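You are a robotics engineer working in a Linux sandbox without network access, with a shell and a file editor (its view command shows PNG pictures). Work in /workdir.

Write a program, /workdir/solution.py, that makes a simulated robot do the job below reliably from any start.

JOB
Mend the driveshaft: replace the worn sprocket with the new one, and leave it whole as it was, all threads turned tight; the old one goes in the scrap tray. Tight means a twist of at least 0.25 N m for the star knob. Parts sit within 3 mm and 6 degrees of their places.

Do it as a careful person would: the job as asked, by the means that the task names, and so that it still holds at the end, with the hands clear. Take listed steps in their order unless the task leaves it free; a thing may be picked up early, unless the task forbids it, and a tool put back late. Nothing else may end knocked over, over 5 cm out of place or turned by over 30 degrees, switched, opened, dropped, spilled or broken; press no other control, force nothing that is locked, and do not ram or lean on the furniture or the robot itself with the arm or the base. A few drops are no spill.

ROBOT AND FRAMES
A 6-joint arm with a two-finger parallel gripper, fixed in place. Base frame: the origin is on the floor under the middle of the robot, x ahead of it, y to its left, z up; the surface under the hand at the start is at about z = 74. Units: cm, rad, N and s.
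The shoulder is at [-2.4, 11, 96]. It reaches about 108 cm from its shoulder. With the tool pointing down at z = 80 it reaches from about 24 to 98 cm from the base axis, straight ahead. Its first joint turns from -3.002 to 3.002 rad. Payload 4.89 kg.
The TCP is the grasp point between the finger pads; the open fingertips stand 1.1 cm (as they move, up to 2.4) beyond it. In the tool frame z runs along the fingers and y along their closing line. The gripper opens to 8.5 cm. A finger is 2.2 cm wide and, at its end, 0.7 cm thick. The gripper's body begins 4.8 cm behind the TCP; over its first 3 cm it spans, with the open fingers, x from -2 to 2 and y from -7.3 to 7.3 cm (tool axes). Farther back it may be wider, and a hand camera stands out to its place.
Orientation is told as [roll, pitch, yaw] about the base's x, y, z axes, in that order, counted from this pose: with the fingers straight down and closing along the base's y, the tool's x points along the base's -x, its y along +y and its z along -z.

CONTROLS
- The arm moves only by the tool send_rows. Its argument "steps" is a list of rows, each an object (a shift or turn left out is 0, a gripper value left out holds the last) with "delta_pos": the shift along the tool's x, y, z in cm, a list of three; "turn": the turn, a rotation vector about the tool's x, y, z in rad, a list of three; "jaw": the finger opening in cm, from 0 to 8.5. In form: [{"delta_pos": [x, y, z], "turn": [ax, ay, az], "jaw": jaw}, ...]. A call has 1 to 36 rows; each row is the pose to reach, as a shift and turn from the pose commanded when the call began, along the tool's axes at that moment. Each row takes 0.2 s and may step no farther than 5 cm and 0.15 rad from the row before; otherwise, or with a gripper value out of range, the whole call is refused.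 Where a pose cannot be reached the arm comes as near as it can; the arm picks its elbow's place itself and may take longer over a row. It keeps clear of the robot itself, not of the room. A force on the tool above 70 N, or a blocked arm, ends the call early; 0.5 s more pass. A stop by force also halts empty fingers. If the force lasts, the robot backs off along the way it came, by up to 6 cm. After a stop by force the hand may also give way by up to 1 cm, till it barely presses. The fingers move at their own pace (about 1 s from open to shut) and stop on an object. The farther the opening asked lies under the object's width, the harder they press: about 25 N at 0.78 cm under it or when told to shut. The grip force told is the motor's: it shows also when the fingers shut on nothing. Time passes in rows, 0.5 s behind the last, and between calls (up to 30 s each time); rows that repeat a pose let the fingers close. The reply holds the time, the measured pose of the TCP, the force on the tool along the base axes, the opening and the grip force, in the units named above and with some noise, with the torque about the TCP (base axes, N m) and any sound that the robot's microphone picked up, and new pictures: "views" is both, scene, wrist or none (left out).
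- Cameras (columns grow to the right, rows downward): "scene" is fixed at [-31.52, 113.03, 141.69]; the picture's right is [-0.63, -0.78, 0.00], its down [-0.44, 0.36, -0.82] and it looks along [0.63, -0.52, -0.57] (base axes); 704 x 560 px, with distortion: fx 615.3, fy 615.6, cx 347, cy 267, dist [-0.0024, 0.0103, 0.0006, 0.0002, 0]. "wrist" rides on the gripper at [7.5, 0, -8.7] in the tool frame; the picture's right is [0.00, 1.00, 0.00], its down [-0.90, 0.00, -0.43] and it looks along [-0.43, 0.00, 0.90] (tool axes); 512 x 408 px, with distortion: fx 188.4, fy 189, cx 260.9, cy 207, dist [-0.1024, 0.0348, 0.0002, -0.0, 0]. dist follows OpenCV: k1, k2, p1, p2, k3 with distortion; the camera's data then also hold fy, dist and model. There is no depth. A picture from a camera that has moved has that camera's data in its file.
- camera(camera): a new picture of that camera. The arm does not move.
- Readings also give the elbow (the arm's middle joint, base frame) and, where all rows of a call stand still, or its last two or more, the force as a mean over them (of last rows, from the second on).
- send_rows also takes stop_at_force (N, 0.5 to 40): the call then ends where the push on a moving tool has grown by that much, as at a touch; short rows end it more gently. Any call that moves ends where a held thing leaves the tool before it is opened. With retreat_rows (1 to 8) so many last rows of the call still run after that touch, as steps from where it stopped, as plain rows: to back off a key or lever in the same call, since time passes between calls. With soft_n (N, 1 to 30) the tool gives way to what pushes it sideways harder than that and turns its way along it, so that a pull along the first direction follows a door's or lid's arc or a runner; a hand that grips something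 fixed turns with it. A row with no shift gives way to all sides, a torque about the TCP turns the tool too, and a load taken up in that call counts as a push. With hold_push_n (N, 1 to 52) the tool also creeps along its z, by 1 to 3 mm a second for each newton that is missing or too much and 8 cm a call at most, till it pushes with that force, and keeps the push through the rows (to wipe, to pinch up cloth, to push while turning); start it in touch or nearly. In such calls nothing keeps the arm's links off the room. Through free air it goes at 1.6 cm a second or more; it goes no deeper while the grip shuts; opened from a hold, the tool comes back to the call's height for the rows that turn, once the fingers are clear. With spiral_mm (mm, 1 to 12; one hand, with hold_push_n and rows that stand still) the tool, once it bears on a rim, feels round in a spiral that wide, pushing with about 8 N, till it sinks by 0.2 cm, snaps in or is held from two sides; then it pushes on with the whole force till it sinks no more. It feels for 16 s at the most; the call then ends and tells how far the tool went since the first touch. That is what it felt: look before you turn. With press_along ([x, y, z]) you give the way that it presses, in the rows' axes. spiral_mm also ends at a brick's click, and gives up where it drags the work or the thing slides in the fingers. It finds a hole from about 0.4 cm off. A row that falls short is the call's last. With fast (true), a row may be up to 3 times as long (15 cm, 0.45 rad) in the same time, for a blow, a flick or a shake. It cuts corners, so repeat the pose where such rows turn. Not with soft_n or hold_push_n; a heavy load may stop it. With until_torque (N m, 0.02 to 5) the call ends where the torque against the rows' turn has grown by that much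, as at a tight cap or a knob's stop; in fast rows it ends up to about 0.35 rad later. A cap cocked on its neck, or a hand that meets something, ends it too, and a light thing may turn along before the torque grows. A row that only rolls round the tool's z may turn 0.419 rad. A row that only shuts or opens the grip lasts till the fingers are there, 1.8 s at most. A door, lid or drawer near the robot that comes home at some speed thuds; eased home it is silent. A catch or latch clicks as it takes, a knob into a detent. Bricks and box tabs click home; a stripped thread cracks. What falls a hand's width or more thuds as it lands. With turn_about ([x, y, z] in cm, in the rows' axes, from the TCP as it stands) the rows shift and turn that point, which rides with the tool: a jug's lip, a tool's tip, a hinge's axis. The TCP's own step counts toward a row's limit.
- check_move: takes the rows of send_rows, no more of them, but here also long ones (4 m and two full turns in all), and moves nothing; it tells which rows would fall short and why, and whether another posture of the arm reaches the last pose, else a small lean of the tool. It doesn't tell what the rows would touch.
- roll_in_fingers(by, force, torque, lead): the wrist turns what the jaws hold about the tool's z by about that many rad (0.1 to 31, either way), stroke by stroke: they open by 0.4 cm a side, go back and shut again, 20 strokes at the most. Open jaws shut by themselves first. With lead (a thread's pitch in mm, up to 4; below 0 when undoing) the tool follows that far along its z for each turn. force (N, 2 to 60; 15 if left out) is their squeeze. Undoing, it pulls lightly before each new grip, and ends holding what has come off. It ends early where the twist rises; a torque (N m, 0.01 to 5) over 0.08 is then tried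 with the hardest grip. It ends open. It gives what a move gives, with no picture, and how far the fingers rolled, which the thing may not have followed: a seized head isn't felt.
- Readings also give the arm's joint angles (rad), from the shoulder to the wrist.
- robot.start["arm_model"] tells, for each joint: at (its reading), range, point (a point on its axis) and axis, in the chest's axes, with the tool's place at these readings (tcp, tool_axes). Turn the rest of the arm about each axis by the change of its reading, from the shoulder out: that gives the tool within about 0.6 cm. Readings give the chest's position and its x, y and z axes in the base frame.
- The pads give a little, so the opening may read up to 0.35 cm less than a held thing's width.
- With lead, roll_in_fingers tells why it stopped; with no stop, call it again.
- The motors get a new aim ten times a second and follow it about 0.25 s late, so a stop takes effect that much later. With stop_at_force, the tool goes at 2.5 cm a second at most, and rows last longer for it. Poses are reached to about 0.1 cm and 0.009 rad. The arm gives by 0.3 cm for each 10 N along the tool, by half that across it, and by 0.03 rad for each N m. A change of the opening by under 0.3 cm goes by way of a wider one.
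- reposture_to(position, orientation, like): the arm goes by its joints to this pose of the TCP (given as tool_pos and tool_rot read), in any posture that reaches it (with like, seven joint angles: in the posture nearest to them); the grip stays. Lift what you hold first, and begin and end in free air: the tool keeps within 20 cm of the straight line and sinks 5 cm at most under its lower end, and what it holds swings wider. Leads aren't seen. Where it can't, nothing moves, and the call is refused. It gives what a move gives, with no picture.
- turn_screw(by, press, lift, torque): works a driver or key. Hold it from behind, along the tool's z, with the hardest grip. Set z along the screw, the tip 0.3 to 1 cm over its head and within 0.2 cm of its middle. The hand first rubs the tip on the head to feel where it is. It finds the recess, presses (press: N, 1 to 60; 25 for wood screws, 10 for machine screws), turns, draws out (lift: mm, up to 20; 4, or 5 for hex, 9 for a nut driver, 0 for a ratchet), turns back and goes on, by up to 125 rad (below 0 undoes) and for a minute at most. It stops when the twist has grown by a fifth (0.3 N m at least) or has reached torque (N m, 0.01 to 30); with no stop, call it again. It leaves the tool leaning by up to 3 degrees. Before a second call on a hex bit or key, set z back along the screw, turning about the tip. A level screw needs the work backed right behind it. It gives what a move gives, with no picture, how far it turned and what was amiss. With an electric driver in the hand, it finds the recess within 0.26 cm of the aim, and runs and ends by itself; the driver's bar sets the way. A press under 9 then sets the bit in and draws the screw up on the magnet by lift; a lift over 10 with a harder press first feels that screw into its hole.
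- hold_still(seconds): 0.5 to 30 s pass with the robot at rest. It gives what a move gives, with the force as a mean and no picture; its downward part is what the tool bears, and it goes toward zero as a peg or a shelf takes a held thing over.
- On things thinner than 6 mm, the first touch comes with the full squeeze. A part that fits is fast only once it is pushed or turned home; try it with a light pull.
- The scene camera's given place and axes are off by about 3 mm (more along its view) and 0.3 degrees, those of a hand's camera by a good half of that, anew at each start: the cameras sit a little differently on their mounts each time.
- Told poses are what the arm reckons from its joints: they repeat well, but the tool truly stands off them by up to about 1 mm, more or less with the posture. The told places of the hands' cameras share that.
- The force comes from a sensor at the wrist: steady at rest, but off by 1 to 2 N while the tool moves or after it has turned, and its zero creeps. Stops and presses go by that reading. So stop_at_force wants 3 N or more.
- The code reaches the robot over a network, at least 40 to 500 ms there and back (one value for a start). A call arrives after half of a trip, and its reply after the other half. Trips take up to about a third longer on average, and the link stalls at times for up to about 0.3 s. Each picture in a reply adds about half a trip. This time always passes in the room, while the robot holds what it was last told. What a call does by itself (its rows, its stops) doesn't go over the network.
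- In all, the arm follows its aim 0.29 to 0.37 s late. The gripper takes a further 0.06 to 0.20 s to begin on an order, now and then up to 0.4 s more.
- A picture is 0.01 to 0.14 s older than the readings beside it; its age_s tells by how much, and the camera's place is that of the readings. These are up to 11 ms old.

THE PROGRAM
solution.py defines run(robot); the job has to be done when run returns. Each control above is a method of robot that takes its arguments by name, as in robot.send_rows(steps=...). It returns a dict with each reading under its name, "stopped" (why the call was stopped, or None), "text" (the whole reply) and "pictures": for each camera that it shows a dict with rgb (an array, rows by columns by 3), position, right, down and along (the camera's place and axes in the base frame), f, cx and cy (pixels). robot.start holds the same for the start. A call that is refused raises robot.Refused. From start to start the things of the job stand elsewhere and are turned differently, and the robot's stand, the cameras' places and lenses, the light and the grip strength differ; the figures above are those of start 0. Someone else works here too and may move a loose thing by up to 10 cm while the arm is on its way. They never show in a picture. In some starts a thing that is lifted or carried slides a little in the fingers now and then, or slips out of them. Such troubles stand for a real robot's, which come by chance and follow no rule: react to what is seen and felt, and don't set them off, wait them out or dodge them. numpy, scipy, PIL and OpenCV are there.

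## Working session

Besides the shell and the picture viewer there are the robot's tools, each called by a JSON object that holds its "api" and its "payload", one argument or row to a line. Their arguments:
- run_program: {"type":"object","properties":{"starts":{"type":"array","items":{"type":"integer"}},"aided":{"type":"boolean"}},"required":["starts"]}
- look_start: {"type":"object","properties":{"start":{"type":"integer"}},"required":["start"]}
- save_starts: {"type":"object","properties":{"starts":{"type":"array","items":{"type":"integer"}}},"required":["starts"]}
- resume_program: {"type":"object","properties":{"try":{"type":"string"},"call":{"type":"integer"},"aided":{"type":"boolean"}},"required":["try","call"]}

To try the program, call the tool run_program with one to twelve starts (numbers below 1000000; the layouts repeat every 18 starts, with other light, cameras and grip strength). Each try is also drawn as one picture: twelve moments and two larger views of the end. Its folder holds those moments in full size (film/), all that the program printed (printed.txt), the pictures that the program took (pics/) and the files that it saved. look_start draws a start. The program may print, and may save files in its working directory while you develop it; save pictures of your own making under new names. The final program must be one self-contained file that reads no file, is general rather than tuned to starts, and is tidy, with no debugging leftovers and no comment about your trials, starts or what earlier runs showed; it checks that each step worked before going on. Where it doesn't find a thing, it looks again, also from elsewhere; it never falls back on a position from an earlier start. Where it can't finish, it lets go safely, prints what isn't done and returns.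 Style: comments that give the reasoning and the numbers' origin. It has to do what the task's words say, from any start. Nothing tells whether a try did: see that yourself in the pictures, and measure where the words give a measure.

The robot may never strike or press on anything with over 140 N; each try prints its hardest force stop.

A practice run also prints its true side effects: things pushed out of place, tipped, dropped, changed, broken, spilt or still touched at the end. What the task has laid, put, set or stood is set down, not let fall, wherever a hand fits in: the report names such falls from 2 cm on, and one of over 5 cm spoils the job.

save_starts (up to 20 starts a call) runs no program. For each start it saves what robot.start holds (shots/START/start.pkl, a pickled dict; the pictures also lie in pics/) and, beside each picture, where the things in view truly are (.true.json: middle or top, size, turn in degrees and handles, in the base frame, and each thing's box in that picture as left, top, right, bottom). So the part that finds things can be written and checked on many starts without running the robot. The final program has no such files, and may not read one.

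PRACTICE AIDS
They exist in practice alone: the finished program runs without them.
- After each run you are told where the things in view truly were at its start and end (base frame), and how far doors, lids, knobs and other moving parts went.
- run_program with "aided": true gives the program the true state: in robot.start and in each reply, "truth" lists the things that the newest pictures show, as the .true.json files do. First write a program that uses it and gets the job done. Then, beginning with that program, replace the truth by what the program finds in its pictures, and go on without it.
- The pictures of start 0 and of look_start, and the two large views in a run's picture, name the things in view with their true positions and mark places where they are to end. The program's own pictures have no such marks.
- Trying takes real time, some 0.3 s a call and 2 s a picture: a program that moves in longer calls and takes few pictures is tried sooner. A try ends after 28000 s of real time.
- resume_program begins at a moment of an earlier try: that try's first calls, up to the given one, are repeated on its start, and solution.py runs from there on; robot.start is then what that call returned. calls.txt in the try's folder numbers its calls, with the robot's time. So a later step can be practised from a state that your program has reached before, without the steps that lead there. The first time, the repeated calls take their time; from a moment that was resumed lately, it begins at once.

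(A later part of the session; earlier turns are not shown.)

```bash
cd /workdir && wc -l dev/main.py && sed -n 1,420p dev/main.py
```

```text
1276 dev/main.py
"""Replace the worn sprocket on the conveyor drive shaft.

The upright square shaft carries, from below, a sprocket, a spacer collar and a star knob on a
threaded stud. Knob and collar come off and wait on the table, the worn sprocket goes into the
scrap tray, then the new sprocket, the collar and the knob go on, and the knob is turned tight.

Colour tells roughly where a part is; its outline, fitted to the picture's edges, tells exactly.
The hand camera also sees what the fingers hold, so each part is measured again in the hand just
before it is put anywhere. Units: cm, rad, N, N m. Poses are 4 x 4 matrices; a part's frame has
its origin in the middle of its foot and z up its axis.
"""
from contextlib import suppress
from dataclasses import dataclass

import cv2
import numpy as np
from numpy.linalg import inv, norm
from scipy.spatial.transform import Rotation

TABLE = 74.0         # the work surface, from the task
STUD_TOP = 12.9      # over the table, where the loose knob is felt to land
TRAY_FLOOR = 0.4     # over the table
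PITCH = 0.175        # the knob's rise in one turn (M12)
TRAVEL = TABLE + 19  # TCP height at which the fingertips clear the knob on the shaft (14.8 + 2.4)
OVERVIEW = TABLE + 32  # TCP height for wide looks; it clears the leaflet (27 high) too
APPROACH = 4.5       # the last stretch to a part goes along the fingers, which are that long
OPEN = 8.5
PLAY = 2.2           # the fingers open this much wider than a part; the knob can then turn in them
STROKE = np.radians(300)  # five of the knob's six lobes, and within the wrist's 350 degrees
TIGHT = 0.25         # the twist that the task asks for
TWIST_AIM = 0.4      # three times the scatter of a measurement (0.05) more than that


class Unfinished(Exception):
    """The job cannot go on."""


class Mishap(Exception):
    """A part is not where it should be; it has to be found and taken again."""


# ---------------------------------------------------------------------------- geometry

DOWN = np.diag([-1.0, 1.0, -1.0, 1.0])  # the tool's axes at roll = pitch = yaw = 0


def pose(place=(0, 0, 0), turn=(0, 0, 0)):
    out = np.eye(4)
    out[:3, :3] = Rotation.from_rotvec(turn).as_matrix()
    out[:3, 3] = place
    return out


def level(xy, z, yaw=0.0):
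    return pose((xy[0], xy[1], z), (0, 0, yaw))


def spin(angle):
    return pose(turn=(0, 0, angle))


def pitch(angle):
    return pose(turn=(0, angle, 0))


def rise(height):
    return pose((0, 0, height))


def apply(frame, points):
    return np.asarray(points) @ frame[:3, :3].T + frame[:3, 3]


def yaw_of(frame):
    """Read off the y axis, so that it holds for an upright part and for the tool alike."""
    return np.arctan2(-frame[0, 1], frame[1, 1])


def tilt_of(frame):
    return np.arccos(np.clip(frame[2, 2], -1, 1))


def wrap(angle, period=2 * np.pi):
    return (angle + period / 2) % period - period / 2


def heading(angle):
    return np.stack([np.cos(angle), np.sin(angle)], -1)


def bearing(xy):
    """The tool yaw that centres the wrist joint there and keeps the camera on the robot's side."""
    return np.arctan2(xy[1], xy[0])


def grid(centre, half, step, z):
    line = step * np.arange(-round(half / step), round(half / step) + 1.0)
    x, y = np.meshgrid(centre[0] + line, centre[1] + line)
    return np.stack([x, y, np.full_like(x, z)], -1)


# ---------------------------------------------------------------------------- the parts

def circle(radius):
    return lambda a: np.full_like(a, radius)


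def square(side, corner=np.inf):
    return lambda a: np.minimum(side / 2 / np.maximum(abs(np.cos(a)), abs(np.sin(a))), corner)


def star(a):
    return 2.16 + 0.276 * np.cos(6 * a)


def teeth(a):
    """Twenty teeth; a gap between two lies square to each side of the bore."""
    return np.interp(abs(np.degrees(a) % 18 - 9), [0, 2, 4, 6.5], [6.53, 6.5, 6.12, 5.64])


def worn_teeth(a):
    """The same twenty, worn to points from one side. Some are broken off; the gaps remain."""
    return np.interp(abs(wrap(np.degrees(a) - 11.2, 18)), [0, 1.2, 5.4, 9], [6.25, 5.9, 5.5, 5.47])


@dataclass
class Prism:
    """A slab with an outline r(angle). `count` points on each rim are looked for in pictures:
    "sharp" rims show wherever their face does, "round" ones only against the background, and a
    "bore" is a sharp rim round a hole. With no points, the slab only hides others."""
    radius: callable
    low: float
    high: float
    count: int = 0
    rim: str = "round"


class Shape:
    """A stack of prisms on one axis."""

    def __init__(self, *prisms):
        self.solids = [p for p in prisms if p.rim != "bore"]
        points, tangents, faces, rounded, self.hulls = [], [], [], [], []
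        for p in prisms:
            a = (np.arange(p.count or 24) + 0.5) * 2 * np.pi / (p.count or 24)
            before, rim, after = (p.radius(a + d)[:, None] * heading(a + d) for d in (-0.005, 0, 0.005))
            along = np.c_[(after - before) / norm(after - before, axis=1)[:, None], 0 * a]
            rims = np.r_[np.c_[rim, 0 * a + p.low], np.c_[rim, 0 * a + p.high]]
            self.hulls.append(rims)
            if p.count:
                points.append(rims)
                tangents += [along, along]
                faces += [-1] * p.count + [1] * p.count
                rounded += [p.rim == "round"] * 2 * p.count
        self.points, self.tangents, self.hull = np.vstack(points), np.vstack(tangents), np.vstack(self.hulls)
        self.faces, self.rounded = np.array(faces), np.array(rounded)
        self.middle = np.array([0, 0, self.hull[:, 2].max() / 2])

    def edges(self, eye):
        """The rim points that show from `eye` (in the shape's frame), and their tangents."""
        sight = eye - self.points
        sight /= norm(sight, axis=1)[:, None]
        face = sight[:, 2] * self.faces > 0
        wall = sight[:, 0] * self.tangents[:, 1] > sight[:, 1] * self.tangents[:, 0]
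        shown = np.flatnonzero(np.where(self.rounded, face != wall, face))
        for p in self.solids:
            start, way = self.points[shown], sight[shown]
            span = np.clip((np.array([p.low, p.high]) - start[:, 2:]) / (way[:, 2:] + 1e-9), 0.2, 14)
            steps = np.linspace(span[:, 0], span[:, 1], 12, axis=1)
            x, y, z = np.moveaxis(start[:, None] + way[:, None] * steps[..., None], -1, 0)
            inside = (z > p.low - 0.01) & (z < p.high + 0.01)
            inside &= np.hypot(x, y) < p.radius(np.arctan2(y, x)) - 0.03
            shown = shown[~inside.any(1)]
        shown = shown if len(shown) else [0]  # seen edge on, no rim may show
        return self.points[shown], self.tangents[shown]

    def rested(self, frame, floor):
        """The pose raised or lowered till the shape just touches a floor."""
        return rise(floor - apply(frame, self.hull)[:, 2].min()) @ frame


@dataclass(eq=False)
class Part:
    name: str
    shape: Shape
    fold: int            # it looks the same so many times in a turn
    radius: float        # of the patch of colour that it makes from above,
    patch_z: float       # and that patch's height over its foot
    colour: callable     # the test for that patch
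    seat: float = 0.0    # its foot's height over the table when it is on the shaft
    width: float = 0.0   # the opening that holds it
    grip_z: float = 0.0  # TCP over its foot: the fingertips then end 0.5 over what is below them
    good: float = 0.5    # the least agreement with a picture that counts as seeing it

    def grip(self, turn=0.0, lean=0.0):
        """The tool's pose in the part's frame. It leans about the pads' contact, 1 beyond the
        TCP, and stands back by what the fingertips' corners then dip. On an upturned knob that
        contact is 0.6 nearer to the table."""
        back = 1 + 0.4 * abs(np.sin(2 * lean)) + 0.6 * (np.cos(lean) < 0)
        return rise(self.grip_z - 1) @ spin(turn) @ pitch(lean) @ rise(back) @ DOWN

    def alike(self, frame, count=None):
        count = count or self.fold
        return [frame @ spin(2 * np.pi * k / count) for k in range(count)]


# Tests on View.colours. The limits lie about halfway between each colour and the next most
# similar one on the table. The table itself is green, so black has more red and blue than it.

def green(light, red, blue):
    return (light > -0.75) & (light < 0.35) & (abs(red + blue) < 0.11) & (abs(red - blue) < 0.12)


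def not_green(light, red, blue):
    return ~green(light, red, blue)


def black(light, red, blue):
    return (light < -0.5) & (red < 0.3) & (red + blue > 0.08) & (blue - red < 0.1)


def white(light, red, blue):
    return (light > 0.25) & (red < 0.25) & (blue > -0.12)


def brass(light, red, blue):
    return (blue < np.where(light > 0.35, -0.15, -0.4)) & (red < 0.7)  # it is paler where it shines


def brown(light, red, blue):
    return (blue < -0.12) & (red > 0.13) & (red < 0.55)


def scarlet(light, red, blue):
    return (red > 0.58) & (blue > -0.4)


# Sizes are those that fit close pictures of the parts from several sides.
KNOB = Part("star knob", Shape(Prism(star, 1.38, 2.8, 96), Prism(circle(1.3), 0.3, 1.38),
                               Prism(circle(1.92), 0, 0.3, 32), Prism(circle(0.53), 0, 1.5, 12, "bore")),
            6, 2.3, 2.1, black, seat=11.9, width=4.44, grip_z=2.7)
COLLAR = Part("spacer collar", Shape(Prism(circle(2.14), 0, 1.98, 48), Prism(square(2.52), 0, 2, 40, "bore")),
              4, 2.2, 1.3, brass, seat=9.9, width=4.37, grip_z=2.65)
HUB, BORE = Prism(circle(2.57), 1.8, 4.3, 48, "sharp"), Prism(square(2.51), 0, 4.4, 48, "bore")
NEW = Part("new sprocket", Shape(Prism(teeth, 0, 1.8, 160, "sharp"), HUB, BORE),
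           4, 6.0, 1.8, white, seat=5.5, width=5.11, grip_z=4.55, good=0.42)
WORN = Part("worn sprocket", Shape(Prism(worn_teeth, 0, 1.8, 160, "sharp"), HUB, BORE),
            4, 5.9, 1.8, brown, seat=5.5, width=5.11, grip_z=4.55, good=0.4)
TRAY = Part("scrap tray", Shape(Prism(square(20.1, 13.7), 0, 3.0, 120, "sharp")), 4, 11.0, 2.0, scarlet)
# The shaft's foot plate, with the stack that hides some of it. The shaft is square to it.
PLATE = Part("foot plate", Shape(Prism(square(14.84), 0, 0.82, 120, "sharp"),
                                 Prism(circle(6.7), 5.5, 7.3), Prism(circle(2.8), 7.3, 14.9)), 4, 8.4, 0.8, not_green)
ON_SIDE = pitch(np.pi / 2) @ spin(np.pi / 6)  # the knob then rests on two lobes
# What stays when the parts are off: the plate with its bolts, the bearing and the shaft.
STAND = Shape(Prism(square(14.84), 0, 0.9, 4), Prism(square(10), 0, 3, 4),
              Prism(circle(3.6), 0, 5.5), Prism(circle(1.7), 0, 11.4), Prism(circle(0.6), 0, STUD_TOP))


# ---------------------------------------------------------------------------- seeing

def sample(image, pixels):
    flat = pixels.astype(np.float32).reshape(-1, pixels.shape[-2], 2)
    out = cv2.remap(image, flat[..., 0], flat[..., 1], cv2.INTER_LINEAR)
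    return out.reshape(pixels.shape[:-1] + image.shape[2:])


def camera_pose(picture):
    out = np.eye(4)
    out[:3] = np.array([picture[key] for key in ("right", "down", "along", "position")]).T
    return out


class View:
    """One picture, with the pose of the camera that took it."""

    def __init__(self, picture, frame):
        self.picture, self.frame = picture, frame
        self.rgb = picture["rgb"].astype(np.float32)
        self.clear = np.zeros(self.rgb.shape[:2], np.float32)  # 1 where nothing known is in the way
        self.clear[3:-3, 3:-3] = 1
        self._slopes = {}

    def pixels(self, points):
        """Pixels of points given in the camera's frame; those far out of view get -99."""
        p = self.picture
        k1, k2, p1, p2, k3 = p.get("dist", np.zeros(5))
        depth = np.maximum(points[..., 2], 1e-3)
        x, y = points[..., 0] / depth, points[..., 1] / depth
        r2 = x * x + y * y
        gain = 1 + r2 * (k1 + r2 * (k2 + r2 * k3))
        u = p["cx"] + p["f"] * (x * gain + 2 * p1 * x * y + p2 * (r2 + 2 * x * x))
        v = p["cy"] + p.get("fy", p["f"]) * (y * gain + 2 * p2 * x * y + p1 * (r2 + 2 * y * y))
        return np.where((r2 < 9)[..., None], np.stack([u, v], -1), -99)

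    def project(self, points):
        return self.pixels(apply(inv(self.frame), points))

    def scale(self, point):
        """Pixels to a centimetre there."""
        return self.picture["f"] / max(apply(inv(self.frame), point)[2], 5.0)

    def hide(self, points):
        cv2.fillConvexPoly(self.clear, cv2.convexHull(self.project(points).round().astype(np.int32)), 0)

    def hide_hand(self, tool, opening):
        """Leave out the fingers and the gripper's body (the task's sizes, with a little margin)."""
        tip, pad = 2.55 - 1.3 * (opening / OPEN) ** 2.5, opening / 2 - 0.12
        finger = [(1.3, pad, tip), (1.3, pad + 1.1, tip), (1.3, pad, -2.6), (1.3, pad + 3.2, -2.0)]
        links = [(1.5, pad, -2.0), (1.5, pad + 3.7, -2.0), (2.0, 1.3, -4.8), (2.0, 8.5, -4.8)]
        for corners in (finger, links):
            for side in (-1, 1):
                self.hide(apply(tool, [(x * s, y * side, z) for x, y, z in corners for s in (-1, 1)]))
        self.clear[int(self.project(apply(tool, (2.0, 0, -4.8)))[1]):] = 0

    def colours(self):
        """log G, log R/G and log B/G, each less the table's value, so that exposure and colour
        cast drop out. The table is the greenest quarter of the picture."""
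        red, green, blue = np.moveaxis(np.log(cv2.GaussianBlur(self.rgb, (0, 0), 1.2) + 6), -1, 0)
        tones = np.stack([green, red - green, blue - green], -1)
        some = cv2.blur(tones, (7, 7))[::4, ::4][self.clear[::4, ::4] > 0]
        some = some[some[:, 0] > np.median(some[:, 0]) - 0.3]
        greyness = some[:, 1] + some[:, 2]
        return np.moveaxis(tones - np.median(some[greyness <= np.percentile(greyness, 25)], 0), -1, 0)

    def slopes(self, blur):
        """Gradients of the colours' square roots (which lifts edges in the shade), and the edges'
        directions as doubled angles, in which slopes as weak as the cameras' grain count little."""
        if blur not in self._slopes:
            image = np.sqrt(cv2.GaussianBlur(self.rgb, (0, 0), blur))
            gx, gy = cv2.Scharr(image, -1, 1, 0) / 32, cv2.Scharr(image, -1, 0, 1) / 32
            doubled = np.stack([(gx * gx - gy * gy).sum(-1), (2 * gx * gy).sum(-1)], -1)
            strength = (gx * gx + gy * gy).sum(-1, keepdims=True)
            self._slopes[blur] = gx, gy, doubled / (strength + np.float32(0.12 / blur) ** 2)
        return self._slopes[blur]

    def outline(self, shape, frame):
        """The rim points that show, with their pixels and unit normals in the picture."""
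        points, tangents = shape.edges(apply(inv(frame), self.frame[:3, 3]))
        pixels = self.project(apply(frame, points))
        along = self.project(apply(frame, points + 0.01 * tangents)) - pixels
        return points, pixels, along[:, ::-1] * (1, -1) / (norm(along, axis=1)[:, None] + 1e-9)

    def agreement(self, shape, frame, shifts=((0, 0, 0),), blur=0.8):
        """For each small shift of a pose, how well the picture's edges run along the outline:
        1 for all of it, about 0 for a plain or a patterned ground."""
        points, pixels, normals = self.outline(shape, frame)
        middle = apply(frame, points.mean(0))
        pixels = pixels + (self.project(middle + shifts) - self.project(middle))[:, None]
        doubled = heading(2 * np.arctan2(normals[:, 1], normals[:, 0]))
        total = sample(self.slopes(blur)[2], pixels) * doubled
        seen = sample(self.clear, pixels)
        return np.einsum("spc,sp->s", total, seen) / np.maximum(seen.sum(1), 0.15 * len(shape.points))

    def match(self, shape, frame, reach):
        """For each outline point, the strongest near edge within `reach` pixels across it."""
        points, pixels, normals = self.outline(shape, frame)
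        offsets = np.arange(-reach, reach + 0.01, 0.2)
        probes = pixels[:, None] + offsets[:, None] * normals[:, None]
        gx, gy = (sample(g, probes) for g in self.slopes(0.8)[:2])
        slope = norm(gx * normals[:, None, :1] + gy * normals[:, None, 1:], axis=-1)
        slope = cv2.GaussianBlur(slope, (11, 1), 2.0)
        peaks = np.pad((slope[:, 1:-1] >= slope[:, 2:]) & (slope[:, 1:-1] > slope[:, :-2]), ((0, 0), (1, 1)))
        slope = slope * peaks * sample(self.clear, probes)
        best = (slope * np.exp(-0.5 * (offsets / reach) ** 2)).argmax(1)
        strength = slope[np.arange(len(best)), best]
        weights = strength ** 2 / (strength ** 2 + 0.09) * sample(self.clear, pixels)
        return points, pixels + offsets[best, None] * normals, normals, weights


def adjust(layout, spread, reaches=(4, 3, 2, 2)):
    """Robust Gauss-Newton fit of outlines to edges. layout(x) lists (view, shape, pose);
    x starts at zero and is expected to stay within about `spread` of it."""
    spread = np.array(spread, float)
    x = np.zeros(len(spread))
    for reach in reaches:
        matches = [view.match(shape, frame, reach) for view, shape, frame in layout(x * spread)]
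        weights = np.concatenate([m[3] for m in matches])

        def misses(at):
            return np.concatenate([((view.project(apply(frame, points)) - found) * normals).sum(1)
                                   for (view, _, frame), (points, found, normals, _)
                                   in zip(layout(at * spread), matches)])

        miss = misses(x)
        slopes = np.array([(misses(x + 1e-3 * unit) - miss) / 1e-3 for unit in np.eye(len(x))]).T
        step = np.zeros_like(x)
        for _ in range(6):
            trust = weights / (1 + ((miss + slopes @ step) / (reach / 4)) ** 2)
            step = -np.linalg.solve(slopes.T * trust @ slopes + np.eye(len(x)), slopes.T @ (trust * miss) + x)
        x += step
    return x * spread


RESTING = (0.5, 0.5, 0, 0, 0, 0.2)       # a part on a level support can only shift and turn
LOOSE = (0.5, 0.5, 0.5, 0.1, 0.1, 0.2)
ON_AXIS = (0.03, 0.03, 0.3, 0, 0, 0.2)    # a part on the shaft can only rise and turn
IN_FINGERS = (0, 0.2, 0.5, 0, 0, 0.2)     # the pads centre it, and its weight slides it down


def refine(views, shape, frame, spread, yaw=0.0):
    """The pose near `frame` that fits the pictures best, and its agreement. `spread` tells how
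    far it may shift along and turn about level axes with this yaw."""
    axes = level(frame[:2, 3], frame[2, 3], yaw)

    def moved(x):
        return axes @ pose(x[:3], x[3:]) @ inv(axes) @ frame

    fitted = moved(adjust(lambda x: [(view, shape, moved(x)) for view in views], spread))
    allowance = 0.12 * (abs(fitted[2, 2]) < 0.2)  # on its side, a part shows fewer of its rims clearly
    return fitted, np.mean([view.agreement(shape, fitted)[0] for view in views]) + allowance


def search(views, shape, frames, reach, spread=RESTING, best=6):
    """Like refine, from the likeliest of many poses, each shifted by up to `reach` cm."""
    scale = views[0].scale(frames[0][:3, 3])
    step = max(reach / 6, 1.2 / scale)
    blur = max(0.8, round(0.6 * step * scale, 1))
    heights = np.linspace(-1.5, 1.5, 5) * reach if spread[2] else [0.0]
    shifts = np.reshape([grid((0, 0), reach, step, z) for z in heights], (-1, 3))
    tries = []
```

```bash
cd /workdir && sed -n 420,860p dev/main.py
```

```text
    tries = []
    for frame in frames:
        scores = sum(view.agreement(shape, frame, shifts, blur) for view in views)
        tries.append((scores.max(), pose(shifts[scores.argmax()]) @ frame))
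    tries.sort(key=lambda t: -t[0])
    return max((refine(views, shape, frame, spread) for _, frame in tries[:best]), key=lambda fit: fit[1])


def turns(frame, part):
    """A pose at every turn about the part's axis, in steps of 0.3 cm at its rim."""
    period = 2 * np.pi / part.fold
    return [frame @ spin(a) for a in np.linspace(0, period, round(period * part.radius / 0.3), endpoint=False)]


def patches(views, colour, radius, heights, centre, half, most=3):
    """Middles of the round patches of a colour and size, the likeliest first.
    Views from several sides agree only at the patch's true height."""
    masks = [colour(*view.colours()) * view.clear for view in views]
    places = np.array([grid(centre, half, radius / 8, z) for z in heights])
    away = norm(grid((0, 0), 12, 1, 0.0), axis=-1)
    score = np.zeros(places.shape[:3])
    for layer, points in zip(score, places):
        pixels = [view.project(points) for view in views]
        seen = np.array([sample(view.clear, p) for view, p in zip(views, pixels)])
        coloured = np.array([sample(mask, p) for mask, p in zip(masks, pixels)])
        coloured, seen = (coloured.sum(0) / np.maximum(seen.sum(0), 1)) ** 2, seen.max(0)
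        for zone, sign in ((away <= 8, 1), ((away > 9.5) & (away <= 12), -1)):
            kernel = (zone / zone.sum()).astype(np.float32)
            layer += sign * cv2.filter2D(coloured, -1, kernel) / np.maximum(cv2.filter2D(seen, -1, kernel), 0.4)
    found = []
    while len(found) < most and score.max() > 0.2:
        found.append(places[np.unravel_index(score.argmax(), score.shape)])
        score[norm(places[..., :2] - found[-1][:2], axis=-1) < 1.5 * radius] = 0
    return found


def spot(view, part, foot_z, centre, half):
    """The pose of a part that stands upright at this height, or None."""
    for place in patches([view], part.colour, part.radius, [foot_z + part.patch_z], centre, half):
        frame, score = search([view], part.shape, turns(level(place, foot_z), part), max(1.0, 0.22 * part.radius))
        if score > part.good:
            return frame
    return None


def spot_fallen(views, part, place, floor, any_way):
    """The pose and agreement of a part that lies here: on its foot or head, or nearly so, or
    even in any way. One that does not rest on the floor has to fit clearly better."""
    def turned(turn):
        return pose(place) @ turn @ pose(-part.shape.middle)

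    fits = [search(views, part.shape, turns(part.shape.rested(turned(pitch(tilt)), floor), part), 1.2)
            for tilt in (0, np.pi)]
    if any_way:
        frames = [part.shape.rested(turned(spin(a) @ ON_SIDE), floor) for a in np.arange(0, 6.2, 0.15)]
        fits.append(search(views, part.shape, frames, 1.2))
    k = np.arange(160) + 0.5  # directions spread evenly over the sphere, 16 degrees apart
    tilts = [spin(a) @ pitch(b) for a, b in zip(2.39996 * k, np.arccos(1 - k / 80)) if any_way or np.sin(b) < 0.3]
    frames = [frame for tilt in tilts for frame in turns(pose(place) @ tilt @ rise(-1.3), part)[:8]]
    frame, _ = search(views, part.shape, frames, 1.0, LOOSE, best=16)
    frame, score = search(views, part.shape, turns(frame, part), 0.2, LOOSE)
    frame, score = max(fits + [(frame, score - 0.04)], key=lambda fit: fit[1])
    if part is COLLAR and frame[2, 2] < 0:  # its two ends are alike
        frame = frame @ pose(2 * part.shape.middle, (np.pi, 0, 0))
    return frame, score


# ---------------------------------------------------------------------------- the table

class Ground:
    """A map of the table round the shaft, in cells of 0.5 cm."""

    def __init__(self, centre):
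        self.places = grid(centre, 60, 0.5, TABLE)
        self.bare = np.zeros(self.places.shape[:2], np.uint8)  # as last seen
        self.table = np.zeros_like(self.bare)                  # known to be table, bare or not

    def cells(self, points):
        cells = np.round((np.asarray(points)[..., :2] - self.places[0, 0, :2]) / 0.5)
        return np.clip(cells, 0, len(self.bare) - 1).astype(np.int32)

    def at(self, layer, points):
        cells = self.cells(points)
        return layer[cells[..., 1], cells[..., 0]]

    def note(self, view):
        bare = green(*view.colours())
        pixels = view.project(self.places)
        seen = sample(view.clear, pixels) > 0.99
        self.bare[seen] = sample(cv2.medianBlur(bare.astype(np.uint8), 5), pixels)[seen]
        self.table |= cv2.morphologyEx(self.bare, cv2.MORPH_OPEN, np.ones((9, 9), np.uint8))

    def note_under(self, frame, radius):
        self.table[norm(self.places[..., :2] - frame[:2, 3], axis=-1) < radius] = 1

    def unknown(self):
        """How deep each cell lies in what is not table: the leaflet, or beyond the edge.
        Spots of up to 15 cm, which a loose part would make, do not count."""
        disc = cv2.getStructuringElement(cv2.MORPH_ELLIPSE, (31, 31))
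        return 0.5 * cv2.distanceTransform(1 - cv2.morphologyEx(self.table, cv2.MORPH_CLOSE, disc), cv2.DIST_L2, 5)

    def heights(self, things):
        """Top of what stands in each cell. The unknown is taken to rise as the leaflet does."""
        top = np.clip(2.7 * self.unknown(), 0, 27)
        for shape, frame in things:
            for hull in shape.hulls:
                points, layer = apply(frame, hull), np.zeros_like(top)
                cv2.drawContours(layer, [cv2.convexHull(self.cells(points))], 0, points[:, 2].max() - TABLE,
                                 2 if shape is TRAY.shape else cv2.FILLED)
                top = np.maximum(top, layer)
        return TABLE + top

    def free_place(self, heights, wish, radius):
        """The place nearest to `wish` with that much bare table all round, or nearly."""
        free = np.pad(self.bare & (heights == TABLE), 1)
        room = 0.5 * cv2.distanceTransform(free, cv2.DIST_L2, 5)[1:-1, 1:-1]
        cost = norm(self.places[..., :2] - wish, axis=-1) + 12 * np.maximum(radius - room, 0)
        best = np.unravel_index(cost.argmin(), cost.shape)
        if room[best] < 7:
            raise Unfinished("there is no free place on the table")
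        return self.places[best][:2]


# ---------------------------------------------------------------------------- moving

def posture(tool):
    """The span from shoulder to wrist that a tool pose takes, and the last joint's angle (which
    grows anticlockwise from above). The lengths are those of robot.start["arm_model"]."""
    wrist = tool[:3, 3] - 24.2 * tool[:3, 2] - (6, 0, 96)
    side = np.r_[heading(bearing(wrist) + np.arccos(min(13.4 / norm(wrist[:2]), 1))), 0]
    link = np.cross(side, tool[:3, 2])
    link /= norm(link) + 1e-9
    return norm(wrist + 10 * link - 13.4 * side), np.arctan2(tool[:3, 1] @ link, tool[:3, 0] @ link)


def reachable(tool):
    """The arm spans 81.7 when straight, and the last joint ends at 3.05."""
    span, wound = posture(tool)
    return 24 < span < 80.7 and abs(wound) < 2.95


def over(xy, z, turn=0.0):
    """The tool pointing down there, or leaning out by as little as its reach demands."""
    out = bearing(xy)
    for radius in np.arange(max(norm(xy), 45), 0, -1):
        for lean in np.arange(0, 0.6, 0.05):
            tool = level(radius * heading(out), z, out) @ pitch(-lean) @ spin(turn) @ DOWN
            if reachable(tool):
                return tool
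    raise Unfinished("the arm does not reach that high")


def hand_points(opening):
    """The underside of the hand in the tool's frame: fingers, body, wrist and camera."""
    pad = opening / 2
    quarter = [(1.1, pad, 2.1), (1.1, pad + 0.9, 2.1), (0, pad + 0.9, 2.1), (1.2, pad + 2, 0), (1.4, pad + 3.5, -2)]
    quarter += [(2.5, y, -4.3) for y in (1.3, 4.5, 7.8)]
    quarter += [(r, y, -z) for r, z in ((4, 9), (4, 12), (4, 16), (5.5, 24), (5.5, 31)) for y in (0, r)]
    camera = [(x, y, -5.7) for x in (5.5, 8, 10.5) for y in (-3, 0, 3)]
    return np.array([(x * a, y * b, z) for x, y, z in quarter for a in (-1, 1) for b in (-1, 1)] + camera)


class Arm:
    """Moves by poses in the base frame, and keeps the newest readings."""

    def __init__(self, robot):
        self.robot, self.reading = robot, robot.start
        # The hand camera is placed through the tool's pose, so that what it finds is in the same
        # reckoning as the moves. Job.measure_shaft corrects this mount.
        self.mount = inv(self.tool) @ camera_pose(robot.start["pictures"]["wrist"])

    @property
    def tool(self):
        turn = Rotation.from_euler("xyz", self.reading["tool_rot"]).as_rotvec()
        return pose(self.reading["tool_pos"], turn) @ DOWN

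    @property
    def wound(self):
        return posture(self.tool)[1]

    @property
    def opening(self):
        return self.reading["width"]

    def send(self, rows, **options):
        """Run rows; tell whether they ran to their end."""
        self.reading = self.robot.send_rows(steps=rows, **options)
        return not self.reading["stopped"]

    def move(self, goal, pace=4.0, touch=None):
        """Go straight to a pose, at most `pace` cm a row; with `touch`, stop at that force."""
        # A wide turn is made first, on the spot, and the way round that the last joint allows.
        swing = posture(goal)[1] - self.wound
        rolls = np.linspace(0, swing, int(abs(swing) / 0.3) + 2)[1:]
        if abs(swing) > 1 and not self.send([{"turn": [0, 0, -a]} for a in rolls]):
            return False
        way = inv(self.tool) @ goal
        shift, turn = way[:3, 3], Rotation.from_matrix(way[:3, :3]).as_rotvec()
        rows = max(norm(shift) / pace, norm(turn) / 0.148, 0.5)
        if rows > 24:
            return self.move(self.tool @ pose(shift / 2, turn / 2), pace, touch) and self.move(goal, pace, touch)
        if touch:
            shares = np.linspace(0, 1, int(np.ceil(rows)) + 1)[1:]
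        else:  # ease in and out, which is 1.5 times the mean speed at the middle
            shares = np.linspace(0, 1, int(np.ceil(1.5 * rows)) + 1)[1:]
            shares = shares ** 2 * (3 - 2 * shares)
        steps = [{"delta_pos": (s * shift).tolist(), "turn": (s * turn).tolist()} for s in shares]
        return self.send(steps, **({"stop_at_force": touch} if touch else {}))

    def settle(self, goal):
        """A move ends up to 0.1 cm to the side; short ones after it take most of that out."""
        for _ in range(3):
            if norm(self.tool[:2, 3] - goal[:2, 3]) > 0.06:
                self.move(goal)

    def jaw(self, opening):
        self.send([{"jaw": float(opening)}] * 3)

    def screw(self, axis_xy, angle, lead=PITCH, **options):
        """Turn about an upright axis, anticlockwise from above, rising as the thread does."""
        tool, steps = self.tool, []
        for a in np.linspace(0, angle, int(abs(angle) / 0.148) + 2)[1:]:
            there = level(axis_xy, lead * a / (2 * np.pi), a) @ inv(level(axis_xy, 0)) @ tool
            steps.append({"delta_pos": (inv(tool) @ there)[:3, 3].tolist(), "turn": (a * tool[2, :3]).tolist()})
        return self.send(steps, **options)

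    def wait(self, seconds=0.5):
        self.reading = self.robot.hold_still(seconds=seconds)
        return self.reading

    def twist(self, count):
        """Mean torque about the vertical. With the knob in the grip, one reading scatters by 0.2."""
        return np.mean([self.wait()["ft_torque"][2] for _ in range(count)])

    def look(self):
        """A picture from the hand, after a still row, so that its age does not matter."""
        self.send([{"delta_pos": [0, 0, 0]}], views="wrist")
        view = View(self.reading["pictures"]["wrist"], self.tool @ self.mount)
        view.hide_hand(self.tool, self.opening)
        return view

    def look_from_room(self):
        picture = self.robot.camera(camera="scene")["pictures"]["scene"]
        return View(picture, camera_pose(picture))


# ---------------------------------------------------------------------------- the job

class Job:
    def __init__(self, robot):
        self.arm = Arm(robot)
        self.shaft = None    # the pose of the shaft's foot on the table
        self.ground = None
        self.where = {}      # each part's pose when it was last seen
        self.fallen = set()  # parts that may lie in any way
        self.held = None     # the part in the fingers,
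        self.in_hand = None  # and its pose in the tool's frame

    @property
    def axis(self):
        return self.shaft[:2, 3]

    def seat(self, part):
        return self.shaft @ rise(part.seat)

    def on_shaft(self, frame):
        return norm(frame[:2, 3] - self.axis) < 0.6 and tilt_of(frame) < 0.15

    def in_tray(self, place, margin):
        """The tray is 19.4 wide inside."""
        return TRAY in self.where and abs(apply(inv(self.where[TRAY]), place)[:2]).max() < 9.7 - margin

    def heights(self, but=None):
        things = [(part.shape, frame) for part, frame in self.where.items() if part is not but]
        return self.ground.heights(things + [(STAND, self.shaft)])

    def floor(self, part, place):
        """The height of what would bear the part there."""
        if norm(place[:2] - self.axis) < 1.5:
            return TABLE + part.seat
        return self.ground.at(self.heights(but=part), place) + TRAY_FLOOR * self.in_tray(place, 0)

    # ------------------------------------------------------------------ getting about

    def check_grip(self):
        """The fingers are told to shut well under the part's width, so they close in if it goes."""
        if self.held and self.arm.opening < self.held.width - 1.1:
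            part, self.held = self.held, None
            self.where[part] = self.arm.tool @ self.in_hand
            self.fallen.add(part)
            self.arm.jaw(OPEN)
            raise Mishap(f"the {part.name} slipped out of the fingers")

    def move(self, goal, pace=4.0, touch=None):
        """Arm.move with checks; only a move with `touch` may end early."""
        arrived = self.arm.move(goal, pace, touch)
        why = self.arm.reading["stopped"]
        if why and self.held:
            self.arm.wait()
        self.check_grip()
        if why and not touch:
            raise Mishap(f"the arm was stopped ({why})")
        if arrived and norm(self.arm.tool[:3, 3] - goal[:3, 3]) > 1.5:
            raise Mishap(f"the arm does not reach {goal[:3, 3].round(1)}")
        return arrived

    def aloft(self, tool):
        """The pose raised, if need be, till the fingers or what they hold clear the shaft."""
        if self.held:
            low = apply(tool @ self.in_hand, self.held.shape.hull)[:, 2].min()
            return rise(max(TABLE + STUD_TOP + 1.5 - low, 0)) @ tool
        return rise(max(TRAVEL - tool[2, 3], 0)) @ tool

    def along_shaft(self, z):
        """Slide the held part till the TCP is at this height; tell whether it got there. A bore
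        that binds on the square twists the hand, which then gives way by more than the arm's
        spring has (0.03 rad for each N m)."""
        for _ in range(4):
            if self.move(rise(z - self.arm.tool[2, 3]) @ self.arm.tool, 0.4, touch=13):
                return True
            twist = self.arm.twist(1)
            if abs(twist) < 0.2:
                break
            self.arm.screw(self.axis, 0.05 * twist, lead=0)
        return False

    def lift(self):
        tool = self.arm.tool
        if self.aloft(tool)[2, 3] - tool[2, 3] < 0.3:
            return
        if not self.held or norm(tool[:2, 3] - self.axis) > 12:
            self.move(self.aloft(tool), 3.0)
        elif not self.along_shaft(self.aloft(tool)[2, 3]):
            part = self.held
            self.along_shaft(tool[2, 3])
            self.release()
            raise Mishap(f"the {part.name} catches on the shaft")

    def travel(self, goal):
        """Up to a clear height, then across to over a pose."""
        self.lift()
        tool, goal = self.arm.tool, self.aloft(goal)
        shifted = pose(goal[:3, 3] - tool[:3, 3]) @ tool
        if self.held and norm(tool[:2, 3] - self.axis) < 3 and reachable(shifted):
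            self.move(shifted)  # a load is turned over the bare table, not over the shaft
        self.move(goal)

    def look(self):
        view = self.arm.look()
        self.check_grip()
        return view

    def look_past(self):
        """A look for other things than the held part, which is left out of it."""
        view = self.look()
        if self.held:
            view.hide(apply(self.arm.tool @ self.in_hand, self.held.shape.hull * 1.1))
        return view

    def look_round(self, xy, z):
        """Three looks at one place; the camera stands 7.5 off the axis about which the hand turns."""
        views = []
        for turn in (1.6, 0, -1.6):
            self.travel(over(xy, z, turn))
            views.append(self.look())
        return views

    # ------------------------------------------------------------------ finding the shaft

    def stacks(self, view):
        """Places where the worn sprocket's brown shows with the knob's black over it."""
        dark = black(*view.colours()).astype(np.float32)
        places = patches([view], brown, WORN.radius, [TABLE + WORN.seat + WORN.patch_z], (0, 0), 105, most=5)
        return [place[:2] for place in places if 30 < norm(place[:2]) < 100
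                and sample(dark, view.project(grid(place, 1.5, 0.5, TABLE + KNOB.seat + 2.5))).mean() > 0.2]

    def find_shaft(self):
        ahead = bearing(self.arm.tool[:2, 3])
        for swing in (None, 0, 0.6, -0.6, -1.2, 0, 1.2):
            if swing is None:
                view = self.arm.look_from_room()
            else:
                self.travel(over(55 * heading(ahead + swing), OVERVIEW))
                view = self.look()
            for xy in self.stacks(view):
                # From 12 cm short of it, the camera also sees the table on the robot's side.
                self.travel(over(xy - 12 * heading(bearing(xy)), OVERVIEW))
                overview = self.look()
                plate, score = search([overview], PLATE.shape, turns(level(xy, TABLE), PLATE), 2.5)
                if score > PLATE.good and self.measure_shaft(plate):
                    return view, overview
        raise Unfinished("the drive shaft was not found")

    def measure_shaft(self, plate):
        """Fit the shaft's place and the camera's mount together. An error of the mount turns with
        the hand and the shaft does not, so looks from three sides tell the two apart."""
        views = self.look_round(plate[:2, 3], TRAVEL)
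        knob, _ = search(views[1:2], KNOB.shape, turns(plate @ rise(KNOB.seat), KNOB), 1.0)

        def poses(x):
            return [level(knob[:2, 3] + x[:2], frame[2, 3], yaw_of(frame) + turn)
                    for frame, turn in ((plate, x[2]), (knob, x[3]))]

        def layout(x):
            # Shifting the world by the inverse of the camera's error gives the same picture.
            return [(view, part.shape, view.frame @ inv(view.frame @ pose(x[4:7], x[7:])) @ frame)
                    for view in views for part, frame in zip((PLATE, KNOB), poses(x))]

        # The task puts the mount's error at about 0.2 cm and 0.2 degrees.
        x = adjust(layout, [1, 1, 0.2, 0.2] + [0.25] * 3 + [0.004] * 3, reaches=(7, 5, 3, 2, 2))
        if np.mean([view.agreement(shape, frame)[0] for view, shape, frame in layout(x)]) < PLATE.good:
            return False
        self.arm.mount = self.arm.mount @ pose(x[4:7], x[7:])
        self.shaft, knob = poses(x)
        self.where = {WORN: self.seat(WORN), COLLAR: self.seat(COLLAR), KNOB: knob}
        return True

    def survey(self):
        """Nothing is taken apart before all that the job needs has been seen."""
        self.arm.jaw(OPEN)
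        views = self.find_shaft()
        self.ground = Ground(self.axis)
        self.ground.note_under(self.shaft, 12)
        for view in views:
            self.ground.note(view)
        for part in (TRAY, NEW):
            if not self.recognise(views[-1], part):
                self.find(part)
            self.ground.note_under(self.where[part], part.radius + 3)

    # ------------------------------------------------------------------ finding loose things

    def recognise(self, view, part):
        """Tell whether the part shows where it was last, or anywhere upright on the table."""
        if part in self.fallen:
            return False
        frame, score = refine([view], part.shape, self.where[part], RESTING) if part in self.where else (None, 0)
        if score < part.good:
            frame = spot(view, part, TABLE, self.axis, 55)
        if frame is not None:
            self.where[part] = frame
```

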